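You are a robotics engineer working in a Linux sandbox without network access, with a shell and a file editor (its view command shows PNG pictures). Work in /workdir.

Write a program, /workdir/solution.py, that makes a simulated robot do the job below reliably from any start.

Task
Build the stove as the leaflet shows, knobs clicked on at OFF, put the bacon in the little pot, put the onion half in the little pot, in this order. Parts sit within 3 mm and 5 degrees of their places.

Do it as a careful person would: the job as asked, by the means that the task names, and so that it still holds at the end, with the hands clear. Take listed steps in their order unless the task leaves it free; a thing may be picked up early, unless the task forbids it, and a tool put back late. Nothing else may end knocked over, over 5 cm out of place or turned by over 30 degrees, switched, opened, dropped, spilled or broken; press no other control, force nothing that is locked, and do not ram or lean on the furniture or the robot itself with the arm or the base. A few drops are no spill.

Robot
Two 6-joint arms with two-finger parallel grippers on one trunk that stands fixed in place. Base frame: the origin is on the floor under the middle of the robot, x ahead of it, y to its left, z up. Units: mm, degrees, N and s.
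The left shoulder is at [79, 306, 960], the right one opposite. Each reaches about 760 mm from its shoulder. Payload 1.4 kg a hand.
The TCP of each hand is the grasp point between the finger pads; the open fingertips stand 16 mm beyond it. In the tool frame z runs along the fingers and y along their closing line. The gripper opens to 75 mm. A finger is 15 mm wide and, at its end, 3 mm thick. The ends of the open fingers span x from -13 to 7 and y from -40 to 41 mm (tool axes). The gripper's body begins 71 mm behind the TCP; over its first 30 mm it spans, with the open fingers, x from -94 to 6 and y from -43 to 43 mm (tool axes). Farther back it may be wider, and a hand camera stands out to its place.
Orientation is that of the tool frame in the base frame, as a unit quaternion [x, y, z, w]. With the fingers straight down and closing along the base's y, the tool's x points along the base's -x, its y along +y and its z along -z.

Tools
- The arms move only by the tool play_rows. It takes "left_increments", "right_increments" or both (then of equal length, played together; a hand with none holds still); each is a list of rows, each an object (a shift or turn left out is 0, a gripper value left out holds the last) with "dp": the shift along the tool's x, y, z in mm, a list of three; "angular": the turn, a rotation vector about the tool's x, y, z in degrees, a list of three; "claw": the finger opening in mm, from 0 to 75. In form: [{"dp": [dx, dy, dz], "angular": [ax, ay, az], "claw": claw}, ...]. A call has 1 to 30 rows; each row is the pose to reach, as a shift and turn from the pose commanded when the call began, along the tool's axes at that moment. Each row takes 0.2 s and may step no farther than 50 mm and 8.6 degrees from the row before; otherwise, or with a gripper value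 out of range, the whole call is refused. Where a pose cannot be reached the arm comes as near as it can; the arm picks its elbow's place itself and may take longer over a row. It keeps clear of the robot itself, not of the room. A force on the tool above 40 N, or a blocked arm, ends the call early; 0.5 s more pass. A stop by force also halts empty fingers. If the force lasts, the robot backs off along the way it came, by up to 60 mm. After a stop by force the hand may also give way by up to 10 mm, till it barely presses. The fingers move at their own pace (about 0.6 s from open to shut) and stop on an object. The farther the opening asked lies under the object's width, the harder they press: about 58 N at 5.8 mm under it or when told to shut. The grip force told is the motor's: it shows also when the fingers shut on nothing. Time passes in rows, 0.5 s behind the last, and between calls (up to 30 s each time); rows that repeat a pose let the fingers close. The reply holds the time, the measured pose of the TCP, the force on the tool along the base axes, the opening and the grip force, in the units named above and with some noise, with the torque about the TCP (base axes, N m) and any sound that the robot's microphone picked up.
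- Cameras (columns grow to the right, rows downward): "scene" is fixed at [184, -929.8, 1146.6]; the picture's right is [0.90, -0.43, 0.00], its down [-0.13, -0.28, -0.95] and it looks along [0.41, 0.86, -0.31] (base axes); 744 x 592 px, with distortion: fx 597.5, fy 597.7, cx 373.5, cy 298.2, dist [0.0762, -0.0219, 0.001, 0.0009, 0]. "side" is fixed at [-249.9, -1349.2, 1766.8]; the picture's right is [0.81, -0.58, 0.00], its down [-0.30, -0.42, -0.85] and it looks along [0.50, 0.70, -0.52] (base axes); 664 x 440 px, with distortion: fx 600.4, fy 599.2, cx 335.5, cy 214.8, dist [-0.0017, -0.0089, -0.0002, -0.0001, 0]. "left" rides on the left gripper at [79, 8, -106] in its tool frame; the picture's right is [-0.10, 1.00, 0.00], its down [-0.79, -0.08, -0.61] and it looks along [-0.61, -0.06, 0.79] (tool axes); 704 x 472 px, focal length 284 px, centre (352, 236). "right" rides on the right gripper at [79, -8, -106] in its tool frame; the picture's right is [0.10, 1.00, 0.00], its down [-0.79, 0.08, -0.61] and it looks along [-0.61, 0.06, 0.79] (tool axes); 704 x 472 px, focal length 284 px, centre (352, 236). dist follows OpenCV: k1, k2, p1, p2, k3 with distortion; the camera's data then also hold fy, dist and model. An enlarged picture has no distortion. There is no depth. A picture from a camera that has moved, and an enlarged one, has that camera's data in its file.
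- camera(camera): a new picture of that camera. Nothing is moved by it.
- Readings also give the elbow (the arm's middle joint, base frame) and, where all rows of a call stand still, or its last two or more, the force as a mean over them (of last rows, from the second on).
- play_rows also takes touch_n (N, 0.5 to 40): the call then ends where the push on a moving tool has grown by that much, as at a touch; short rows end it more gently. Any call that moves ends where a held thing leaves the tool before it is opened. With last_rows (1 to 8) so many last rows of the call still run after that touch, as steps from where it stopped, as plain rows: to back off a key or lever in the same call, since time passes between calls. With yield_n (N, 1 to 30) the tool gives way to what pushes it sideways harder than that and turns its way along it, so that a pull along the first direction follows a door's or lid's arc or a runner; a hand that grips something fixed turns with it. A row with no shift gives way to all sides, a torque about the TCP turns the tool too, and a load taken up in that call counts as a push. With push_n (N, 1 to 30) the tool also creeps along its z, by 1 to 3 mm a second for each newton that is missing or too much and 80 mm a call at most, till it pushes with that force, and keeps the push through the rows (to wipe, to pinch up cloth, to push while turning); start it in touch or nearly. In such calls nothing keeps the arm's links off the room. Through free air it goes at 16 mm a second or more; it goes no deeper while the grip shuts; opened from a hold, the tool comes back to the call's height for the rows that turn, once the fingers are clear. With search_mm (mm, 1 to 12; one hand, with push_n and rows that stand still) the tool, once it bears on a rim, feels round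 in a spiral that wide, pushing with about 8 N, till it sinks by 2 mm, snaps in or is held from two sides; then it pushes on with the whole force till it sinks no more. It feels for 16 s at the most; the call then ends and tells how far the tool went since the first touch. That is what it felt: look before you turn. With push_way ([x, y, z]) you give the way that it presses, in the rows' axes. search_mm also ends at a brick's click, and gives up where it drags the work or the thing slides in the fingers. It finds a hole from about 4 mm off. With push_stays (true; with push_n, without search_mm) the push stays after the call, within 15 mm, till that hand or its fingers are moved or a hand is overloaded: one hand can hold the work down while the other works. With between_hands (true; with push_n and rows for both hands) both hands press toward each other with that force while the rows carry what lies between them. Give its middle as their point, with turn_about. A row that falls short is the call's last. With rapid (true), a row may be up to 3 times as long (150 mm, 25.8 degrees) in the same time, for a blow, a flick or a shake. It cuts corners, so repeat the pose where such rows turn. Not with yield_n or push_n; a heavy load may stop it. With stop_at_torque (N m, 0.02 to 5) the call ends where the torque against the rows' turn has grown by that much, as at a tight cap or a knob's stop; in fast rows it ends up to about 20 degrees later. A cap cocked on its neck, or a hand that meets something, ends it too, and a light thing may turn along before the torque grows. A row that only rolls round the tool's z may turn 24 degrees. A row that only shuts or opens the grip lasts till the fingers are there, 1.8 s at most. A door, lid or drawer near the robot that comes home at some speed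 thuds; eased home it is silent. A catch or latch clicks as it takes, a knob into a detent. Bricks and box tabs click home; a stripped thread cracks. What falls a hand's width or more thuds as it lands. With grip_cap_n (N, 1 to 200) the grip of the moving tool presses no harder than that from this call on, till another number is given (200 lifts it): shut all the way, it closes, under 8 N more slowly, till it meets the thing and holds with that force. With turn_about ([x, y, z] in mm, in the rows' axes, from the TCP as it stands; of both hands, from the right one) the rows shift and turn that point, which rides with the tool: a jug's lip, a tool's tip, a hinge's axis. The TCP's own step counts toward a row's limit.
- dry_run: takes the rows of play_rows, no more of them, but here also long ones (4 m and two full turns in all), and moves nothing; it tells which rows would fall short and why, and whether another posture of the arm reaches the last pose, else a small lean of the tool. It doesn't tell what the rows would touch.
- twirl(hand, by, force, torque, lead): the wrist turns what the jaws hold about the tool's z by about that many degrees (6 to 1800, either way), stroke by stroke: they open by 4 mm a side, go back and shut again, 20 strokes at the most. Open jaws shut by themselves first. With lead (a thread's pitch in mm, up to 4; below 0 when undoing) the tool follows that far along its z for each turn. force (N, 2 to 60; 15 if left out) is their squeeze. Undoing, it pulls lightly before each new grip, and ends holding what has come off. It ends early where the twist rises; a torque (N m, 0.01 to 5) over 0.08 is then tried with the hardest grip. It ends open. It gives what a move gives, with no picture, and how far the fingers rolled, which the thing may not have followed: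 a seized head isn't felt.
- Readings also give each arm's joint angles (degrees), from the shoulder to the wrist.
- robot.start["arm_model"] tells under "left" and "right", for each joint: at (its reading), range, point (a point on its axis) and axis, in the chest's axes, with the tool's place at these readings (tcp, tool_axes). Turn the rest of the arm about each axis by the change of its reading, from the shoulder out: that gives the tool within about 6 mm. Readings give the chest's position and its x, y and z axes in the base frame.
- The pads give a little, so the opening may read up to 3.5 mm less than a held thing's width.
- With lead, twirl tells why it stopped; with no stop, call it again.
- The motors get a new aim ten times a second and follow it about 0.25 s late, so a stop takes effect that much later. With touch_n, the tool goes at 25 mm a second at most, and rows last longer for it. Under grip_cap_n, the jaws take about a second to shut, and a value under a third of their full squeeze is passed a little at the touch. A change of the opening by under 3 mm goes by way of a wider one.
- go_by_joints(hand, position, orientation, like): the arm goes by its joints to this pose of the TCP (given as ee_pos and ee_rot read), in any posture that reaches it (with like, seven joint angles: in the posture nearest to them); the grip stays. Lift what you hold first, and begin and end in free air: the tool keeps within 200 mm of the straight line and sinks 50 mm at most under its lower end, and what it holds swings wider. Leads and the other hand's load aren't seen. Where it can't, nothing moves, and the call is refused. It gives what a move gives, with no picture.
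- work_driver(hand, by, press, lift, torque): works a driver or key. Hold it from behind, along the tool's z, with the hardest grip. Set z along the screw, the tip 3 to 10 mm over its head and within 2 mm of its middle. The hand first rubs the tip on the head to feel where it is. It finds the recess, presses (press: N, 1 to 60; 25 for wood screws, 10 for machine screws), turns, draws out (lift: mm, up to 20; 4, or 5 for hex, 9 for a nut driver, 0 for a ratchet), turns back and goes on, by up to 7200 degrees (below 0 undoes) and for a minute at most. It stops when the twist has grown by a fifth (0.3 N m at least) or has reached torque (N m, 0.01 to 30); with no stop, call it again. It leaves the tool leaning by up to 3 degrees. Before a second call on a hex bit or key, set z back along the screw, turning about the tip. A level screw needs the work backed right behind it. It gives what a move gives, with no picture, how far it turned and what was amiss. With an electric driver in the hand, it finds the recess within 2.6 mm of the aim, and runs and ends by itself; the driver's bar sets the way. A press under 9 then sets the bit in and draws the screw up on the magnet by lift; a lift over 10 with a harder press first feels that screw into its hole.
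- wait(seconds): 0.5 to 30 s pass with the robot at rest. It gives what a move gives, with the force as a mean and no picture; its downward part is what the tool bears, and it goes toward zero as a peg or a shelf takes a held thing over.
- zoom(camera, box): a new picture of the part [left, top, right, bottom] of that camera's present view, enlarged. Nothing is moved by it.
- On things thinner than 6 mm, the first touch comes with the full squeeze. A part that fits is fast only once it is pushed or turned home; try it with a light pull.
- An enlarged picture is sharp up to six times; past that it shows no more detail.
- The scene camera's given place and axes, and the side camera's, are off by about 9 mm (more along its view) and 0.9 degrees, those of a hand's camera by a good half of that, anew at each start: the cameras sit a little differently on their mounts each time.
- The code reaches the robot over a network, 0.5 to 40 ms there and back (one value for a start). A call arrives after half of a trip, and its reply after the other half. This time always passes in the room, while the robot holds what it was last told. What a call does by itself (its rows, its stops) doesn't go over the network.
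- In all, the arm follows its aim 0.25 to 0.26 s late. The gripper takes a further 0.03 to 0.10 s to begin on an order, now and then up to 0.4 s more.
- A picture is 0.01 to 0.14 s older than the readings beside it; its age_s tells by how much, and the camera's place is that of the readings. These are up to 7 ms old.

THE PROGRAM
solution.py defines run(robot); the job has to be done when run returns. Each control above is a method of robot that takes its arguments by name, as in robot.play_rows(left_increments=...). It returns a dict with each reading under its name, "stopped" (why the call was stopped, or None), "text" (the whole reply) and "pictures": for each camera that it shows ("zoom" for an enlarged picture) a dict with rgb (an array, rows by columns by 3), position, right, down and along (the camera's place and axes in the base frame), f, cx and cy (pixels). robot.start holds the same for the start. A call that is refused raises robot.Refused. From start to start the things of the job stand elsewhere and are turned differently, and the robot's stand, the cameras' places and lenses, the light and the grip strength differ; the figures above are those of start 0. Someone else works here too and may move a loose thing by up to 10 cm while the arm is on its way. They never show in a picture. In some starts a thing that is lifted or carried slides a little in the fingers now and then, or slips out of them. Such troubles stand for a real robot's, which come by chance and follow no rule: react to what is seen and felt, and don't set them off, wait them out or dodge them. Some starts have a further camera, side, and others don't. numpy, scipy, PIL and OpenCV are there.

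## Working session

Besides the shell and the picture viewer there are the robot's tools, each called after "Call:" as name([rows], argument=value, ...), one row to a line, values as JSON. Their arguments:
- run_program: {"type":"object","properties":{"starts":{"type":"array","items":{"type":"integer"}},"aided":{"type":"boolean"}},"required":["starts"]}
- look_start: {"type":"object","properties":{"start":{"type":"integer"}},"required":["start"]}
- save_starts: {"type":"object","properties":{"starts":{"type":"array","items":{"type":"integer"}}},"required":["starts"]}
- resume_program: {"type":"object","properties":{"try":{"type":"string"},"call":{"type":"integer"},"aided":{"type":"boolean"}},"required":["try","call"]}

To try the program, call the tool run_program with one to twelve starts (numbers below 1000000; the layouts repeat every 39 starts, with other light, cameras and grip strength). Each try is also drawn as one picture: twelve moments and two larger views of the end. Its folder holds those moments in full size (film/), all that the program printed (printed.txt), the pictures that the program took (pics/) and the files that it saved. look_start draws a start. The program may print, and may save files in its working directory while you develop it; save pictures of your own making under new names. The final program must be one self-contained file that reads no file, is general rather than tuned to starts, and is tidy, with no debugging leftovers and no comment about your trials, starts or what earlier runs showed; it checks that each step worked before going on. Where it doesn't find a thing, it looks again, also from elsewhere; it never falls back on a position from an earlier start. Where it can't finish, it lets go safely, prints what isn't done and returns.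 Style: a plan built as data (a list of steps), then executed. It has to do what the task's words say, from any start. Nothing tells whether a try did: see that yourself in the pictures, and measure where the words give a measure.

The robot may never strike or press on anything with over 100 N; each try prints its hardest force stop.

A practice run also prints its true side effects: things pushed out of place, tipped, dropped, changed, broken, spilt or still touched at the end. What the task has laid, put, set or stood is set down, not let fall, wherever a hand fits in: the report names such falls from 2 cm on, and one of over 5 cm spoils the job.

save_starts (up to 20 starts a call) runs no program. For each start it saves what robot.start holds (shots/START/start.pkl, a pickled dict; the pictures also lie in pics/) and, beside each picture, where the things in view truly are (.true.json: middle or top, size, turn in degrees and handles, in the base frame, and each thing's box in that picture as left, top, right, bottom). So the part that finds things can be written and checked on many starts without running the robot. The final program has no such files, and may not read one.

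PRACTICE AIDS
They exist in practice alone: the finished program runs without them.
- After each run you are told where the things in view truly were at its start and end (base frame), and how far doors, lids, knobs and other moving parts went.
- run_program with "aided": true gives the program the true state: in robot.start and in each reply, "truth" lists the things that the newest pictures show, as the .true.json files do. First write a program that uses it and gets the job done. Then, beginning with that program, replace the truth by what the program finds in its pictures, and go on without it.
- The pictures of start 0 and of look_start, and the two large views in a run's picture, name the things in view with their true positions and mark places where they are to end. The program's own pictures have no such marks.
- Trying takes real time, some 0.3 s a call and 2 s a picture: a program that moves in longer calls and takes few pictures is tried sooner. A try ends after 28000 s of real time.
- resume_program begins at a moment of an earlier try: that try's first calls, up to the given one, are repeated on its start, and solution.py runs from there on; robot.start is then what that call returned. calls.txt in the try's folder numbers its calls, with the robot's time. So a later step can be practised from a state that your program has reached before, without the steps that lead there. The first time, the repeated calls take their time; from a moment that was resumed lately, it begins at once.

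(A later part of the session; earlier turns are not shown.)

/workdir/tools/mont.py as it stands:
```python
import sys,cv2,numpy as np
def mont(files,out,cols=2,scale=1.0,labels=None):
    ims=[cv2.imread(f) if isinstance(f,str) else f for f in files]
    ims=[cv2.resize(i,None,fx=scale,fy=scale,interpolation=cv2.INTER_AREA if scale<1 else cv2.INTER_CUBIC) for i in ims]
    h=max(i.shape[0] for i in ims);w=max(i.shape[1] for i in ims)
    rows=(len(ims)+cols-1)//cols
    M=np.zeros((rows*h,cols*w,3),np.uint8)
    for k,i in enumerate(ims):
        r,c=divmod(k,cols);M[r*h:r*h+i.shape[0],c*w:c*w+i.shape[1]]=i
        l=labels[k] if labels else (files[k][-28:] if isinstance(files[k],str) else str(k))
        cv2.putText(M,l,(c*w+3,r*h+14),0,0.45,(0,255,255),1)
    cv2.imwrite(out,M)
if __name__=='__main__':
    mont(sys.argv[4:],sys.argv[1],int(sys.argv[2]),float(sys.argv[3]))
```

View /workdir/view/b.png

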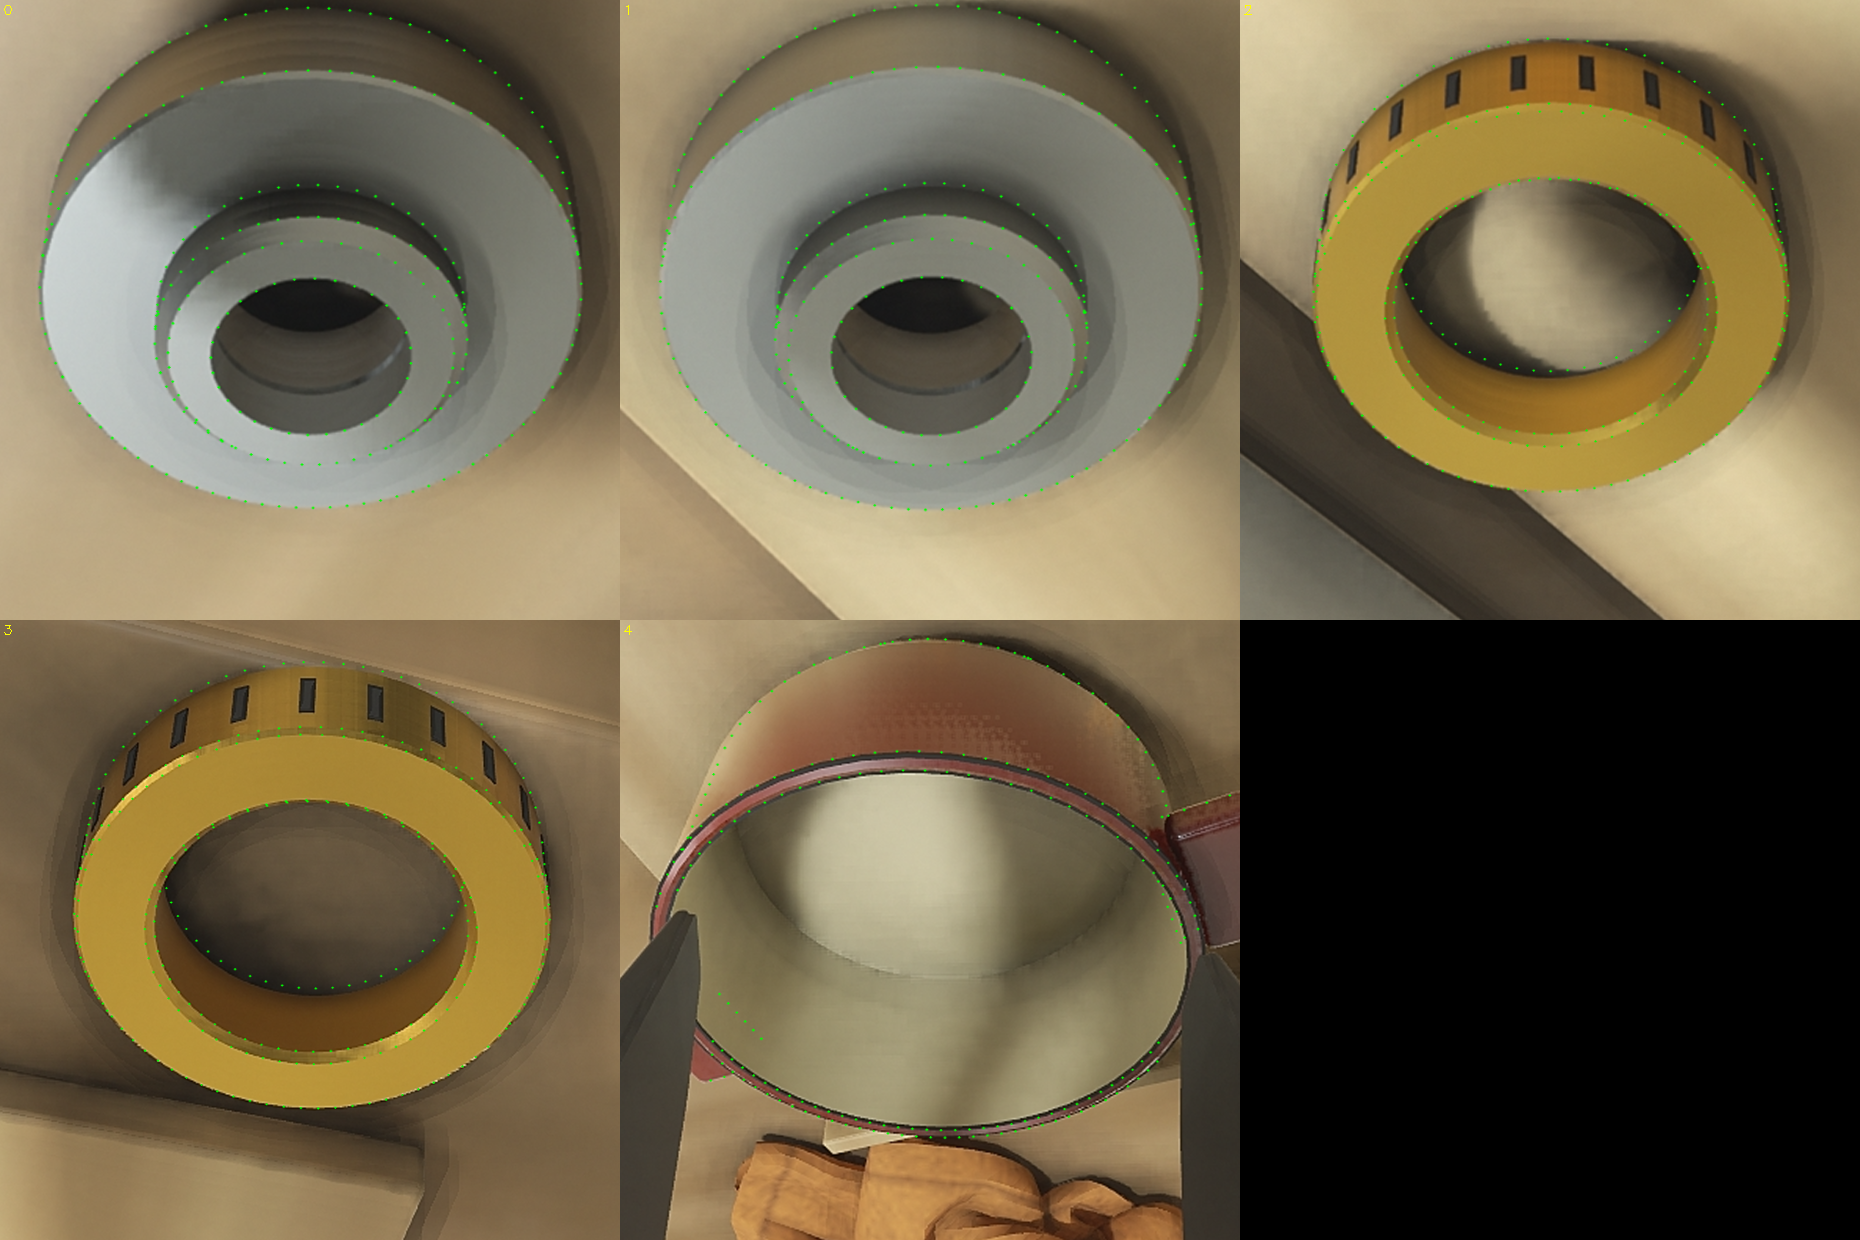

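```bash
cd /workdir; ls; ls src dev tools; wc -l src/* dev/*.py
```

```text
dev
pics
runs
shots
solution.py
src
start0
tools
view
dev:
__pycache__
armerr.pkl
ba.py
exp.py
finger.pkl
kin.py
load.py
par1.pkl
par2.pkl
shapes0.py
t2.py
t_arm.py
t_ba.py
t_ba2.py
t_fing.py
t_fit.py

src:
00_head.py
10_geometry.py
20_shapes_core.py
30_vision_core.py

tools:
lay.py
mont.py
plot.py
   11 src/00_head.py
   85 src/10_geometry.py
  133 src/20_shapes_core.py
  185 src/30_vision_core.py
   38 dev/ba.py
   38 dev/exp.py
   43 dev/kin.py
   15 dev/load.py
   76 dev/shapes0.py
   14 dev/t2.py
   14 dev/t_arm.py
   36 dev/t_ba.py
   24 dev/t_ba2.py
   24 dev/t_fing.py
   12 dev/t_fit.py
  748 total
```

```bash
cd /workdir; cat src/00_head.py src/10_geometry.py src/20_shapes_core.py
```

```text
"""Build the table stove as its leaflet shows, then put the bacon and the onion half in the little pot."""

import math
from collections import namedtuple

import cv2
import numpy as np
from scipy.spatial import ConvexHull
from scipy.spatial.transform import Rotation


# ---------------------------------------------------------------- geometry

UP = np.array([0.0, 0.0, 1.0])


def turn(vector):
    """Rotation matrix of a rotation vector given in degrees."""
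    return cv2.Rodrigues(np.radians(np.asarray(vector, float)))[0]


def rot_x(angle):
    c, s = math.cos(math.radians(angle)), math.sin(math.radians(angle))
    return np.array([[1, 0, 0], [0, c, -s], [0, s, c]])


def rot_y(angle):
    c, s = math.cos(math.radians(angle)), math.sin(math.radians(angle))
    return np.array([[c, 0, s], [0, 1, 0], [-s, 0, c]])


def rot_z(angle):
    c, s = math.cos(math.radians(angle)), math.sin(math.radians(angle))
    return np.array([[c, -s, 0], [s, c, 0], [0, 0, 1]])


def turn_of(rotation):
    """Rotation vector, in degrees, of a rotation matrix."""
    return np.degrees(Rotation.from_matrix(rotation).as_rotvec())


def pose(rotation=None, position=None):
    result = np.eye(4)
    if rotation is not None:
        result[:3, :3] = rotation
    if position is not None:
        result[:3, 3] = position
    return result


def shift(x=0.0, y=0.0, z=0.0):
    return pose(None, (x, y, z))


def inverse(frame):
    return pose(frame[:3, :3].T, -frame[:3, :3].T @ frame[:3, 3])


def carry(frame, points):
    return np.asarray(points, float) @ frame[:3, :3].T + frame[:3, 3]


def nudged(frame, step):
    """The frame shifted by step[:3] and turned about its own origin by step[3:], in the outer axes."""
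    return pose(turn(step[3:]) @ frame[:3, :3], frame[:3, 3] + step[:3])


def difference(frame, start):
    """The step that nudged() needs to take start to frame."""
    return np.r_[frame[:3, 3] - start[:3, 3], turn_of(frame[:3, :3] @ start[:3, :3].T)]


def unit(vectors):
    return vectors / np.maximum(np.linalg.norm(vectors, axis=-1, keepdims=True), 1e-9)


def length(vector):
    return float(np.linalg.norm(vector))


def wrap(angle, period=360.0):
    return (angle + period / 2) % period - period / 2


def heading(vector):
    return math.degrees(math.atan2(vector[1], vector[0]))


def yaw_of(frame):
    return heading(frame[:3, 0])


def lean_of(frame):
    return math.degrees(math.acos(min(1.0, max(-1.0, frame[2, 2]))))


# ---------------------------------------------------------------- shapes

class Shape:
    """A rigid thing in its own frame: the edges that a camera sees, and the solids that hide them.

    An edge sample is a row of: point, tangent, the normals of its two faces, the radius by which it
    is rounded, its weight as an outline and its weight as a crease.
    """

    def __init__(self, spacing):
        self.spacing = spacing
        self.edges = np.zeros((0, 15))
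        self.cones = []
        self.solids = []

    def add_edges(self, *columns):
        count = len(columns[0])
        parts = [np.broadcast_to(c, (count, 3)) for c in columns[:4]]
        parts += [np.full((count, 1), float(c)) for c in columns[4:]]
        self.edges = np.vstack([self.edges, np.hstack(parts)])

    def line(self, a, b, normal, other, radius=0.0, crease=1.0, spacing=None):
        a, b = np.asarray(a, float), np.asarray(b, float)
        count = max(1, round(length(b - a) / (spacing or self.spacing)))
        points = a + (np.arange(count)[:, None] + 0.5) / count * (b - a)
        self.add_edges(points, unit(b - a), normal, other, radius, 1.0, crease)

    def lathe(self, profile, at=(0, 0, 0), spacing=None):
        """A solid of revolution. Its profile is a closed loop of (radius, height, crease weight) that runs
        outward along the underside, up the outside and inward over the top."""
        at, spacing = np.asarray(at, float), spacing or self.spacing
        loop = np.array(profile, float)
        along = np.roll(loop[:, :2], -1, 0) - loop[:, :2]
        normals = unit(along[:, ::-1] * [1, -1])
        for i, (radius, height, crease) in enumerate(loop):
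            if radius > 0 and crease >= 0:
                count = 4 * max(3, round(radius * math.pi / 2 / spacing))
                angle = (np.arange(count) + 0.5) * 2 * math.pi / count
                out = np.c_[np.cos(angle), np.sin(angle), np.zeros(count)]
                faces = [n[0] * out + n[1] * UP for n in (normals[i - 1], normals[i])]
                self.add_edges(at + radius * out + height * UP, np.cross(UP, out), *faces, 0.0, 1.0, crease)
            if normals[i, 0] > 0.3 and length(along[i]) > 0.6 * spacing:
                self.cones.append((at, loop[i, :2], along[i], normals[i], round(length(along[i]) / spacing)))
        low, size = loop[:, 1].min(), np.array([loop[:, 0].max(), np.ptp(loop[:, 1])])
        mask = np.zeros((int(size[1] * 4) + 5, int(size[0] * 4) + 3), np.uint8)
        cv2.fillPoly(mask, [np.round((loop[:, :2] - [0, low - 0.5]) * 4).astype(np.int32)], 1)
        inside = cv2.distanceTransform(mask, cv2.DIST_L2, 3) > 2.2

        def hides(points, eye):
            rays = unit(eye - points)
            middle, reach = at + (low + size[1] / 2) * UP, math.hypot(size[0], size[1] / 2)
            nearest = ((middle - points) * rays).sum(1)
            half = reach ** 2 - ((middle - points) ** 2).sum(1) + nearest ** 2
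            hit = np.flatnonzero((half > 0) & (nearest + reach > 0))
            half = np.sqrt(half[hit])
            first, last = np.maximum(nearest[hit] - half, 0.8), np.maximum(nearest[hit] + half, 0.8)
            steps = first[:, None] + (last - first)[:, None] * np.linspace(0, 1, 48) ** 1.3
            probe = points[hit, None] + rays[hit, None] * steps[..., None] - at
            col = np.minimum(np.hypot(probe[..., 0], probe[..., 1]) * 4 + 0.5, mask.shape[1] - 1)
            row = np.clip((probe[..., 2] - low + 0.5) * 4 + 0.5, 0, mask.shape[0] - 1)
            hidden = np.zeros(len(points), bool)
            hidden[hit] = inside[row.astype(int), col.astype(int)].any(1)
            return hidden

        self.solids.append(hides)
        return self

    def prism(self, outline, low, high, frame=np.eye(4), radius=0.0, crease=1.0, foot=True):
        """A convex outline (counter-clockwise, in the frame's x and y) drawn out from low to high."""
        outline = np.array(outline, float)
        sides = unit((np.roll(outline, -1, 0) - outline)[:, ::-1] * [1, -1])
        before = np.roll(sides, 1, 0)
        core = outline - radius * (sides + before) / (1 + (sides * before).sum(1, keepdims=True))
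        rotation = frame[:3, :3]
        normals, axis = np.c_[sides, np.zeros(len(sides))] @ rotation.T, rotation[:, 2]
        bottom, top = (carry(frame, np.c_[core, np.full(len(core), z)]) for z in (low + radius, high - radius))
        for i in range(len(core)):
            self.line(bottom[i], top[i], normals[i - 1], normals[i], radius, crease)
            self.line(top[i - 1], top[i], normals[i - 1], axis, radius, crease)
            if foot:
                self.line(bottom[i - 1], bottom[i], normals[i - 1], -axis, radius, crease)
        planes = np.vstack([normals, axis, -axis])
        offsets = (planes * np.vstack([top, top[0], bottom[0]])).sum(1) + 0.6 * radius - 0.3
        self.solids.append(convex_solid(planes, offsets))
        return self

    def box(self, x, y, z, **more):
        return self.prism([(x[0], y[0]), (x[1], y[0]), (x[1], y[1]), (x[0], y[1])], *z, **more)

    def hides(self, points, eye):
        hidden = np.zeros(len(points), bool)
        for solid in self.solids:
            hidden |= solid(points, eye)
        return hidden

    def contour(self, eye):
        """Points, tangents and weights of the edges in sight from the eye, and for outlines the way out."""
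        e = self.edges
        sight = unit(eye - e[:, :3])
        first, second = (e[:, 6:9] * sight).sum(1) > 0, (e[:, 9:12] * sight).sum(1) > 0
        between = unit(e[:, 6:9] + e[:, 9:12])
        across = unit(np.cross(e[:, 3:6], sight))
        across *= np.sign((across * between).sum(1, keepdims=True))
        outline = (first != second)[:, None]
        weights = np.where(first != second, e[:, 13], e[:, 14] * (first & second))
        rows = [np.c_[e[:, :3] + e[:, 12:13] * np.where(outline, across, between), e[:, 3:6], across * outline, weights]]
        for at, start, along, normal, count in self.cones:
            x, y, z = eye - at
            cosine = (start[0] - normal[1] * (z - start[1]) / normal[0]) / max(math.hypot(x, y), 1e-6)
            if abs(cosine) < 1:
                steps = start + (np.arange(count)[:, None] + 0.5) / count * along
                for side in (-1, 1):
                    angle = math.atan2(y, x) + side * math.acos(cosine)
                    basis = np.array([[math.cos(angle), math.sin(angle), 0], UP])
                    rest = np.r_[unit(along) @ basis, normal @ basis, 1.0]
                    rows.append(np.c_[at + steps @ basis, np.tile(rest, (count, 1))])
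        rows = np.vstack(rows)
        rows = rows[rows[:, 9] > 0]
        return rows[~self.hides(rows[:, :3], eye)]


def convex_solid(planes, offsets):
    """The test whether the solid planes @ p <= offsets lies between points and an eye."""
    def hides(points, eye):
        room = offsets - points @ planes.T
        rate = (eye - points) @ planes.T
        meet = room / np.where(np.abs(rate) < 1e-9, 1e-9, rate)
        enters = np.where(rate < 0, meet, 0.0).max(1).clip(0)
        leaves = np.where(rate >= 0, meet, 1.0).min(1).clip(None, 1)
        return enters < leaves
    return hides
```

```bash
cd /workdir; cat src/30_vision_core.py dev/load.py dev/kin.py
```

```text
# ---------------------------------------------------------------- fitting shapes to pictures

class View:
    """A picture with its camera. frame is the camera's pose: x right, y down, z along the view."""

    def __init__(self, picture, frame=None, blind=None):
        self.rgb = np.ascontiguousarray(picture["rgb"])
        self.f, self.centre = picture["f"], np.array([picture["cx"], picture["cy"]])
        if picture.get("dist") is not None:
            lens = np.array([[self.f, 0, picture["cx"]], [0, picture.get("fy", self.f), picture["cy"]], [0, 0, 1]])
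            ideal = np.array([[self.f, 0, picture["cx"]], [0, self.f, picture["cy"]], [0, 0, 1]])
            self.rgb = cv2.undistort(self.rgb, lens, np.asarray(picture["dist"], float), None, ideal)
        self.frame = camera_frame(picture) if frame is None else frame
        self.size = np.array(self.rgb.shape[1::-1])
        self.blind = np.zeros(self.rgb.shape[:2], np.uint8) if blind is None else blind
        self.tones = np.log(self.rgb.astype(np.float32) + 14) @ TONE_AXES
        self.blurred = {}

    def pixels(self, points):
        """Pixels of points that are given in the camera's own axes."""
        return points[..., :2] / np.maximum(points[..., 2:], 1.0) * self.f + self.centre - HALF_PIXEL

    def project(self, points):
        return self.pixels(carry(inverse(self.frame), points))

    def rays(self, pixels):
        flat = (np.asarray(pixels, float) - self.centre + HALF_PIXEL) / self.f
        return np.concatenate([flat, np.ones_like(flat[..., :1])], -1) @ self.frame[:3, :3].T

    def on_level(self, pixels, height):
        rays = self.rays(pixels)
        return self.frame[:3, 3] + rays * (height - self.frame[2, 3]) / np.minimum(rays[..., 2:], -1e-3)

    def shows(self, pixels, margin=2):
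        inside = ((pixels >= margin) & (pixels <= self.size - 1 - margin)).all(-1)
        whole = np.clip(np.round(pixels), 0, self.size - 1).astype(int)
        return inside & (self.blind[whole[..., 1], whole[..., 0]] == 0)

    def smooth(self, sigma):
        sigma = round(2 * sigma) / 2
        if sigma not in self.blurred:
            self.blurred[sigma] = cv2.GaussianBlur(self.tones, (0, 0), max(sigma, 0.5))
        return self.blurred[sigma]

    def contour(self, bodies, others=()):
        """The visible edges of bodies, a list of (shape, pose), in the base frame."""
        eye, rows = self.frame[:3, 3], []
        for i, (shape, frame) in enumerate(bodies):
            part = shape.contour(carry(inverse(frame), eye))
            part[:, :9] = (part[:, :9].reshape(-1, 3) @ frame[:3, :3].T).reshape(-1, 9)
            part[:, :3] += frame[:3, 3]
            local = carry(inverse(self.frame), part[:, :3])
            part = part[(local[:, 2] > 20) & self.shows(self.pixels(local))]
            for other, place in [*bodies[:i], *bodies[i + 1:], *others]:
                back = inverse(place)
                part = part[~other.hides(carry(back, part[:, :3]), carry(back, eye))]
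            rows.append(part)
        return np.vstack(rows)

    def edge_geometry(self, rows):
        """For contour rows: pixels, unit normals there, and pixels along the normal for each mm of shift."""
        local = carry(inverse(self.frame), rows[:, :3])
        sheet = np.cross(local, rows[:, 3:6] @ self.frame[:3, :3])
        sheet /= np.maximum(np.linalg.norm(sheet[:, :2], axis=1, keepdims=True), 1e-9)
        rate = (sheet * self.f / local[:, 2:]) @ self.frame[:3, :3].T
        flip = np.where((rate * rows[:, 6:9]).sum(1, keepdims=True) < 0, -1.0, 1.0)
        return self.pixels(local), sheet[:, :2] * flip, rate * flip

    def edge_strength(self, pixels, normals, step, count):
        """How much the picture changes across the normals, at count steps to either side."""
        line = pixels[:, None] + normals[:, None] * step * np.arange(-count - 1, count + 2)[:, None]
        aside = normals[:, None, ::-1] * [1, -1] * step * 1.5
        image = self.smooth(0.7 * step)
        samples = [cv2.remap(image, (line + k * aside).astype(np.float32), None, cv2.INTER_LINEAR,
                             borderMode=cv2.BORDER_REPLICATE) for k in (-1, 0, 1)]
        mean = sum(samples) / 3
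        across = np.linalg.norm(mean[:, 2:] - mean[:, :-2], axis=2)
        along = np.linalg.norm(samples[2] - samples[0], axis=2)[:, 1:-1] / 1.5
        return np.maximum(across - along, 0) * self.shows(line[:, 1:-1], 1)

    def edge_peaks(self, pixels, normals, step, count):
        """Offsets (px) of the edges near each sample, and how far each is to be believed (0 to 1)."""
        g = self.edge_strength(pixels, normals, step, count + 2)
        left, mid, right = g[:, 1:-3], g[:, 2:-2], g[:, 3:-1]
        peak = (mid > left) & (mid >= right) & (left > 0) & (right > 0)
        fine = np.clip(0.5 * (left - right) / np.minimum(left - 2 * mid + right, -1e-6), -0.5, 0.5)
        sharp = np.maximum(mid - 0.6 * np.minimum(g[:, :-4], g[:, 4:]), 0)
        belief = peak * sharp ** 2 / (sharp ** 2 + FAINT_EDGE ** 2) * (0.6 + 0.4 * np.minimum(sharp / 0.4, 1))
        return (np.arange(-count, count + 1) + fine) * step, belief


TONE_AXES = np.array([[0.58, 1.2, 0.7], [0.58, 0.0, -1.4], [0.58, -1.2, 0.7]], np.float32)
FAINT_EDGE = 0.045
HALF_PIXEL = 0.5


def camera_frame(picture):
    axes = np.array([picture["right"], picture["down"], picture["along"]]).T
    return pose(Rotation.from_matrix(axes).as_matrix(), picture["position"])


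def spread(mm, degrees):
    """Covariance of a step from its standard deviations (numbers, or one for each axis)."""
    return np.diag(np.r_[np.broadcast_to(mm, 3), np.broadcast_to(degrees, 3)] ** 2.0)


Fit = namedtuple("Fit", "frame score count covariance")


def refine(views, bodies, frame, prior, others=(), reach=3.0, start=None):
    """Move a group of bodies, given as (shape, pose in the group), from frame onto the edges in the views.

    prior is the covariance of the step from frame; reach (mm) is how far off the edges may lie.
    """
    current = frame if start is None else start
    stiffness = np.linalg.inv(prior)
    widths = [reach * 0.5 ** k for k in range(8) if reach * 0.5 ** k > 0.3] + [0.25]
    for width in widths:
        placed = [(shape, current @ inner) for shape, inner in bodies]
        found = []
        for view in views:
            rows = view.contour(placed, others)
            if len(rows) < 8:
                continue
            pixels, normals, rate = view.edge_geometry(rows)
            scale = np.median(np.linalg.norm(rate, axis=1))
            sigma = max(width * scale, 0.7)
            step = max(1.0, min(sigma / 2, 0.5 * scale))
            offsets, belief = view.edge_peaks(pixels, normals, step, int(3 * sigma / step) + 2)
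            jacobian = np.c_[rate, np.radians(np.cross(rows[:, :3] - current[:3, 3], rate))]
            found.append((jacobian / sigma, offsets / sigma, belief, rows[:, 9]))
        if not found:
            return Fit(frame, 0.0, 0, prior)
        gone, step = difference(current, frame), np.zeros(6)
        for _ in range(6):
            normal, pull, matched = stiffness.copy(), -stiffness @ gone, 0.0
            for jacobian, offsets, belief, weights in found:
                near = belief * np.exp(-0.5 * (offsets - (jacobian @ step)[:, None]) ** 2)
                total = near.sum(1)
                trust = weights * total / (total + 0.25) * SAMPLE_WORTH
                normal += (jacobian.T * trust) @ jacobian
                pull += jacobian.T @ (trust * (near * offsets).sum(1) / (total + 1e-9))
                matched += weights @ near.max(1)
            step = np.linalg.solve(normal, pull)
        current = nudged(current, step)
    count = sum(weights.sum() for *_, weights in found)
    return Fit(current, matched / count, count, np.linalg.inv(normal))


SAMPLE_WORTH = 0.5


def slide(view, bodies, frames, reach, others=(), grain=1.0, keep=3):
    """Try each of the frames at all shifts across the view within reach (mm); give the best as (score, frame)."""
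    middle = carry(inverse(view.frame), frames[0][:3, 3])
    scale = view.f / max(middle[2], 40.0)
    cell = max(1.0, grain * scale)
    size = np.round(view.size / cell).astype(int)
    small = cv2.GaussianBlur(cv2.resize(view.tones, tuple(size), interpolation=cv2.INTER_AREA), (0, 0), 0.6)
    gx, gy = (cv2.Sobel(small, cv2.CV_32F, *d, scale=0.25) for d in ((1, 0), (0, 1)))
    xx, yy, xy = (gx * gx).sum(2), (gy * gy).sum(2), (gx * gy).sum(2)
    seen = cv2.resize((view.blind == 0).astype(np.float32), tuple(size), interpolation=cv2.INTER_AREA) > 0.99
    field = np.dstack([xx - yy, 2 * xy]) * (seen / (xx + yy + 0.15 ** 2))[..., None]
    far = int(reach * scale / cell) + 1
    field = cv2.copyMakeBorder(field.astype(np.float32), far, far, far, far, cv2.BORDER_CONSTANT)
    windows = np.lib.stride_tricks.sliding_window_view(field, (2 * far + 1, 2 * far + 1), (0, 1))
    grid = np.mgrid[-far:far + 1, -far:far + 1]
    penalty = 0.06 * (grid ** 2).sum(0) / far ** 2
    results = []
    for frame in frames:
        rows = view.contour([(shape, frame @ inner) for shape, inner in bodies], others)
        if len(rows) < 8:
            continue
        pixels, normals, _ = view.edge_geometry(rows)
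        col, row = np.clip((pixels + 0.5) * size / view.size, 0, size - 1).astype(int).T
        wanted = np.c_[normals[:, 0] ** 2 - normals[:, 1] ** 2, 2 * normals[:, 0] * normals[:, 1]] * rows[:, 9:]
        scores = np.tensordot(wanted.astype(np.float32), windows[row, col], 2) / (rows[:, 9].sum() + 10) - penalty
        tops = np.argwhere(scores >= cv2.dilate(scores, np.ones((5, 5))))
        for top in sorted(tops, key=lambda t: -scores[tuple(t)])[:keep]:
            local = carry(inverse(view.frame), frame[:3, 3])
            moved = local + np.r_[(top[::-1] - far) * cell * local[2] / view.f, 0]
            results.append((scores[tuple(top)], pose(frame[:3, :3], carry(view.frame, moved))))
    return sorted(results, key=lambda result: -result[0])[:keep]


import glob,sys,pickle,time
sys.path[:0]=['/workdir/tools','/workdir/dev']
for _f in sorted(glob.glob('/workdir/src/*.py')):
    exec(compile(open(_f).read(),_f,'exec'))
np.set_printoptions(precision=2,suppress=True,linewidth=200)
from mont import mont
def draw(view,bodies,others=(),img=None,col=(0,255,0),k=1,r=1):
    im=cv2.resize(view.rgb[...,::-1],None,fx=k,fy=k,interpolation=cv2.INTER_CUBIC) if img is None else img
    rows=view.contour(bodies,others)
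    for p in view.project(rows[:,:3]): cv2.circle(im,tuple(np.round(((p+.5)*k-.5)*16).astype(int)),int(16*r),col,-1,cv2.LINE_AA,4)
    return im
def crop(view,im,frame,rad,k=1,out=460):
    c=carry(inverse(view.frame),frame[:3,3]); p=view.pixels(c)*k; s=rad*view.f/c[2]*k
    M=np.array([[out/2/s,0,out/2-p[0]*out/2/s],[0,out/2/s,out/2-p[1]*out/2/s]])
    return cv2.warpAffine(im,M,(out,out),flags=cv2.INTER_AREA if s>out/2 else cv2.INTER_CUBIC)
import numpy as np
from scipy.spatial.transform import Rotation as Rot
np.set_printoptions(precision=2,suppress=True,linewidth=200)
def rx(a): return Rot.from_rotvec([np.radians(a),0,0]).as_matrix()
def ry(a): return Rot.from_rotvec([0,np.radians(a),0]).as_matrix()
def rz(a): return Rot.from_rotvec([0,0,np.radians(a)]).as_matrix()
def pose(R=None,p=None):
    T=np.eye(4)
    if R is not None: T[:3,:3]=R
    if p is not None: T[:3,3]=p
    return T
def inv(T): return pose(T[:3,:3].T,-T[:3,:3].T@T[:3,3])
def rotvec(R): return np.degrees(Rot.from_matrix(R).as_rotvec())
def tool_rot(az,tilt): return rz(az)@ry(180-tilt)
SIDE={'left':1,'right':-1}
R0,L1,L2,L3,BEND=20.0,264.0,252.24,74.0,103.76
TCP=np.array([44.0,0,166.3])
def fk(h,q,full=False):
    s=SIDE[h]
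    A=rz(-s*q[0]); b=np.array([60,300.*s,960]); p1=b+A@[R0,0,0]
    p2=p1+A@ry(q[1])@[0,0,L1]; p3=p2+A@ry(q[1]+q[2]-BEND)@[L2,0,0]
    B=A@ry(q[1]+q[2]+q[3]); w=p3+B@[0,0,L3]
    C=B@rx(-s*(q[4]-90)); R=C@rz(-s*q[5])
    T=pose(R,w+R@TCP)
    if full: return T,[b,p1,p2,p3,w,w],[np.array([0,0,-s]),A[:,1],A[:,1],A[:,1],-s*B[:,0],-s*C[:,2]]
    return T
def jac(h,q):
    T,P,A=fk(h,q,True)
    return np.array([np.r_[np.cross(a,T[:3,3]-p),a] for p,a in zip(P,A)]).T
def ik(h,T):
    s=SIDE[h]; R=T[:3,:3]; w=T[:3,3]-R@TCP-[60,300.*s,960]
    az=np.degrees(np.arctan2(w[1],w[0])); M=rz(-az)@R
    pitch=np.degrees(np.arctan2(M[0,2],M[2,2]))%360
    N=ry(-pitch)@M
    a5=np.degrees(np.arctan2(-N[1,2],N[2,2])); a6=np.degrees(np.arctan2(-N[0,1],N[0,0]))
    r=np.hypot(w[0],w[1])-R0-L3*np.sin(np.radians(pitch)); z=w[2]-L3*np.cos(np.radians(pitch))
    c=(r*r+z*z-L1*L1-L2*L2)/(2*L1*L2)
    if abs(c)>1: return None
    e=np.arccos(c); q2=np.degrees(np.arctan2(r,z)-np.arctan2(L2*np.sin(e),L1+L2*c)); q3=np.degrees(e)+BEND-90
    return np.array([-s*az,q2,q3,pitch-q2-q3,90-s*a5,-s*a6])
def reading(r,h): return pose(Rot.from_quat(r[h+'_ee_rot']).as_matrix(),r[h+'_ee_pos'])
def joints(r,h): return np.delete(r[h+'_joint angles'],2)
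def campose(p): return pose(np.array([p['right'],p['down'],p['along']]).T,p['position'])
```

```bash
cd /workdir; cat dev/shapes0.py dev/exp.py; cat solution.py
```

```text
# parametrised shapes for calibration
I4=np.eye(4)
PAR=dict(
 stove=dict(hx=165,hy=105,H=45,rho=4,bx=80,by=27,dr=55,dh=3,dr2=53.5,dh2=4.5,tr=9.5,th=18.5,tr2=7.5,th2=21,sx=45,sy=-65,cr=9,ch=3,sr=3,sh=16,sr2=2,sh2=17),
 base=dict(r=28.5,h=11,cr=16,ch=16.5,cr2=14.2,H=18,ir=10.1),
 ring=dict(r=25.2,h=11.3,r2=24.5,H=12,ir2=17.5,ir=16.4,ih=11),
 cover=dict(r=28,z0=4,z1=11,r2=26,z2=12.5),
 knob=dict(r=16,h=14,r2=14.5,h2=15.5,bl=15.5,bw=4.5,H=27,p0=2,p1=14,pw=1.8),
 support=dict(r=62.5,ir=56.5,h=7,p0=56.5,p1=62.5,pw=2.5,H=50,a0=28,az0=45,az1=37),
 pot=dict(r=61,H=56,ir=57.5,rb=57,zb=4,hx=78,hy=18,hz0=41,hz1=49),
 bacon=dict(x=19,y=15,H=27,rho=2.5),
 onion=dict(r=22,z=6,H=27,nr=3.5))
FIX=dict(stove=['hx','rho'],base=['r'],ring=['r'],cover=['r','z2'],knob=['r'],support=['r'],pot=['r'],bacon=['x','rho'],onion=['r'])
def make(name,p):
    globals().update({'_'+k:v for k,v in p.items()})
    if name=='stove':
        s=Shape(5).box((-_hx,_hx),(-_hy,_hy),(-_H,0),radius=_rho,crease=0,foot=False)
        for k in(-1,1):
            s.lathe([(0,0,-1),(_dr,0,.5),(_dr,_dh,.3),(_dr2,_dh2,0),(0,_dh2,-1)],(k*_bx,_by,0),3)
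            s.lathe([(0,_dh2,-1),(_tr,_dh2,0),(_tr,_th,.5),(_tr2,_th2,1),(0,_th2,-1)],(k*_bx,_by,0),1.5)
            s.lathe([(0,0,-1),(_cr,0,1),(_cr,_ch,1),(_sr,_ch,-1),(_sr,_sh,0),(_sr2,_sh2,0),(0,_sh2,-1)],(k*_sx,_sy,0),1.5)
        return s
    if name=='base': return Shape(2).lathe([(_ir,0,-1),(_r,0,.5),(_r,_h,1),(_cr,_h,.7),(_cr,_ch,1),(_cr2,_H,1),(_ir,_H,1)])
    if name=='ring': return Shape(2).lathe([(_ir,0,.5),(_r,0,.5),(_r,_h,.5),(_r2,_H,.5),(_ir2,_H,1),(_ir,_ih,1)])
    if name=='cover': return Shape(2).lathe([(0,0,-1),(15,0,-1),(15,_z0,-1),(_r,_z0,1),(_r,_z1,.5),(_r2,_z2,.3),(0,14,-1)])
    if name=='knob':
        s=Shape(1.5).lathe([(0,0,-1),(_r,0,1),(_r,_h,.5),(_r2,_h2,.5),(0,_h2,-1)]).box((-_bw,_bw),(-_bl,_bl),(_h2-2,_H),radius=1.2,crease=.2,foot=False)
        c=[(-_pw,_p0,_H),(_pw,_p0,_H),(_pw,_p1,_H),(-_pw,_p1,_H)]
        for i in range(4): s.line(c[i-1],c[i],UP,UP,crease=2,spacing=1)
        return s
    if name=='support':
        s=Shape(3).lathe([(_ir,0,0),(_r,0,0),(_r,_h,.2),(_ir,_h,.2)])
        for a in (45,135,225,315):
            F=pose(rot_z(a)@rot_x(90))
            s.prism([(_p0,_h),(_p1,_h),(_p1,_H),(_p0,_H)],-_pw,_pw,F,.5,0)
            s.prism([(_a0,_az0),(_p0+1,_az1),(_p0+1,_H),(_a0,_H)],-_pw,_pw,F,.5,0)
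        return s
    if name=='pot':
        s=Shape(4).lathe([(0,0,-1),(_rb-4,0,0),(_rb,_zb,0),(_r-1,_H-3,-1),(_r,_H-2.5,0),(_r,_H-.5,0),(_r-1,_H,0),(_ir,_H-1,1.5),(_rb-3,4,-1),(0,4,-1)])
        for k in(0,180): s.box((56,_hx),(-_hy,_hy),(_hz0,_hz1),frame=pose(rot_z(k)),radius=2,crease=0)
        return s
    if name=='bacon': return Shape(1.5).box((-_x,_x),(-_y,_y),(0,_H),radius=_rho,crease=0)
    if name=='onion':
        return Shape(2).lathe([(0,0,-1),(_r-1,0,1)]+[(_r*math.cos(a),_z+(_H-_z)*math.sin(a),0) for a in np.radians(range(0,90,12))]+[(_nr,_H,1),(0,_H,-1)])
PAR['stove']['sy']=-75
PAR['finger']=dict(ax=6,az=16,by=3,cx=6,cy=7,cz=-12,dx=6,dy=21,dz=-52,ex=-6,fx=-45,fy=0.5,fz=-25)
FIX['finger']=[]
def finger(p,w):
    s=Shape(1.5)
    for k in(-1,1):
        P=lambda x,y,z:np.array([x,k*(w/2+y),z])
        A=P(p['ax'],0,p['az']);B=P(p['ax'],p['by'],p['az']);C=P(p['cx'],p['cy'],p['cz']);D=P(p['dx'],p['dy'],p['dz']);E=P(p['ex'],0,p['az']);F=P(p['fx'],p['fy'],p['fz'])
        n=(1,0,-1)
        s.line(A,B,n,n,spacing=.7);s.line(B,C,n,n);s.line(C,D,n,n)
        if w>40: s.line(A,E,n,n);s.line(E,F,n,n)
    return s
def blind_of(view,tool,w,grow=2.5):
    m=np.zeros(view.rgb.shape[:2],np.uint8)
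    hulls=[[(x,y,z) for x in(-95,9) for y in(-62,62) for z in(-57,-100)]]
    for k in(-1,1):
        for pts in([(6,0,16),(6,3,16),(-6,0,16),(6,7,-12),(6,0,-12),(-33,0,-12)],[(6,7,-12),(6,0,-12),(-33,0,-12),(6,22,-52),(6,0,-60),(6,22,-70),(-95,0,-52),(-95,0,-60)]):
            hulls.append([(x,k*(w/2+y),z) for x,y,z in pts])
    for h in hulls: cv2.fillConvexPoly(m,cv2.convexHull(np.clip(view.project(carry(tool,h)),-20000,20000).astype(np.int32)),1)
    return (cv2.distanceTransform(1-m,cv2.DIST_L2,3)<grow*view.f/130).astype(np.uint8)
PAR['finger']=dict(ax=6,az=16,by=2.6,cx=5.6,cy=7.6,cz=-10,dx=6.6,dy=23.5,dz=-51,ex=-6.8,fx=-43.5,fy=1.7,fz=-26.3)
def true_mount(d,h):
    import kin
    p=d['pictures'][h]; M=inverse(kin.reading(d,h))@camera_frame(p); v=View(p,M); S=finger(PAR['finger'],d[h+'_width'])
    c=slide(v,[(S,I4)],[pose(None,M[:3,2]*k) for k in(-12,-9,-6,-3,0,3,6,9,12)],14,grain=.5,keep=4)
    f=max((refine([v],[(S,I4)],I4,spread(5,.4),reach=1.5,start=x[1]) for x in c),key=lambda f:f.score)
    return M,inverse(f.frame)@M
def views_of(pics,start):
    Ms={h:true_mount(start,h) for h in('left','right')}; V=[]
    for p in pics:
        M,Mt=Ms[p['h']]; tool=camera_frame(p)@inverse(M); v=View(p,tool@Mt); v.blind=blind_of(v,tool,p['read'][p['h']+'_width'],2); v.tool=tool; v.tag=p['tag']; v.p=p; V.append(v)
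    return V
from kin import *
import pickle,time
class X:
    def __init__(s,robot):
        s.r=robot; s.log=[]; s.cur={}; s.pics=[]; s.last=robot.start
    def sync(s,h,T):
        r=s.r.go_by_joints(hand=h,position=list(T[:3,3]),orientation=list(Rot.from_matrix(T[:3,:3]).as_quat()))
        s.cur[h]=ik(h,T); s.last=r
    def path(s,h,qs,tag='',claw=None,**kw):
        T0=fk(h,s.cur[h]); rows=[]
        for q in qs:
            D=inv(T0)@fk(h,q); rows.append(dict(dp=list(D[:3,3]),angular=list(rotvec(D[:3,:3]))))
        if claw is not None: rows[0]['claw']=claw
        r=s.r.play_rows(**{h+'_increments':rows},**kw); s.cur[h]=qs[-1].copy(); s.last=r
        if r['stopped']: print('STOP',tag,r['stopped'])
        s.log.append((h,tag,qs[-1].copy(),{k:v for k,v in r.items() if k not in('pictures',)}))
        return r
    def goq(s,h,q,hold=1,tag='',claw=None,step=3.5):
        c=s.cur[h]; d=q-c
        n=int(max(1,np.ceil(max(np.abs(d[:3]).sum()/step,np.abs(d[3:]).sum()/5,np.abs(d).sum()/8))))
        qs=[c+d*min(1,k/n) for k in range(1,n+1+hold)]
        for i in range(0,len(qs),30): r=s.path(h,qs[i:i+30],tag,claw)
        return r
    def go(s,h,p,az,tilt,**kw):
        q=ik(h,pose(tool_rot(az,tilt),p))
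        if q is None or abs(q[3])>88 or abs(q[5])>118: print('unreachable',p,az,tilt,q); return False
        s.goq(h,q,**kw); return True
    def pic(s,h,tag='',at=None,size=None):
        if at is None: r=s.r.camera(camera=h); p=r['pictures'][h]
        else:
            Tc=reading(s.last,h)@s.mount(h); c=inv(Tc)@np.r_[at,1]; u=352+283.8*c[0]/c[2]; v=236+283.8*c[1]/c[2]
            w=max(117,283.8*size/c[2]); hh=w*472/704
            u=np.clip(u,w/2,704-w/2); v=np.clip(v,hh/2,472-hh/2)
            r=s.r.zoom(camera=h,box=[int(u-w/2),int(v-hh/2),int(u+w/2),int(v+hh/2)]); p=r['pictures']['zoom']
        s.pics.append(dict(p,h=h,tag=tag,read={k:v for k,v in s.last.items() if k not in('pictures','text')},truth=r.get('truth')))
        return p
    def mount(s,h): return inv(reading(s.r.start,h))@campose(s.r.start['pictures'][h])
    def save(s): pickle.dump((s.log,s.pics,s.r.start),open('log.pkl','wb'))
import sys; sys.path.insert(0,'/workdir/dev')
from exp import *
def run(robot):
    x=X(robot); rng=np.random.default_rng(1)
    S=np.array([t for t in robot.start['truth'] if t['name']=='table stove'][0]['centre'])
    for h in ('right','left'): x.sync(h,pose(tool_rot(20*SIDE[h],0),[300,420*SIDE[h],980]))
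    for h in ('left','right'):
        s=SIDE[h]; n=0; M=x.mount(h)
        while n<24:
            p=np.array([rng.uniform(230,S[0]+50),S[1]+rng.uniform(-330,330),rng.uniform(860,960)])
            if p[1]*s<-100: continue
            T=pose(tool_rot(rng.uniform(-130,130),rng.uniform(-15,45))@rx(rng.uniform(-8,8)),p); q=ik(h,T)
            if q is None or abs(q[3])>85 or abs(q[5])>112 or q[2]<25 or q[2]>150 or abs(q[4]-90)>35: continue
            C=T@M; c=inv(C)@np.r_[S+[0,0,17],1]
            if C[2,3]<910 or c[2]<60 or abs(c[0]/c[2])>.7 or not -.7<c[1]/c[2]<.05 or c[2]>380: continue
            if min(fk(h,x.cur[h]+(q-x.cur[h])*k)[2,3] for k in np.linspace(0,1,9))<850: continue
            x.goq(h,q,hold=2); x.pic(h,'stove'); n+=1
            if n%4==0:
                x.goq(h,q+[1.5,0,0,0,0,0]*np.array(rng.choice([-1,1]))+[0,0,0,0,2,2]*np.array(rng.choice([-1,1])),hold=2); x.pic(h,'stove')
        x.go(h,(300,420*s,980),20*s,0)
    x.save()
```

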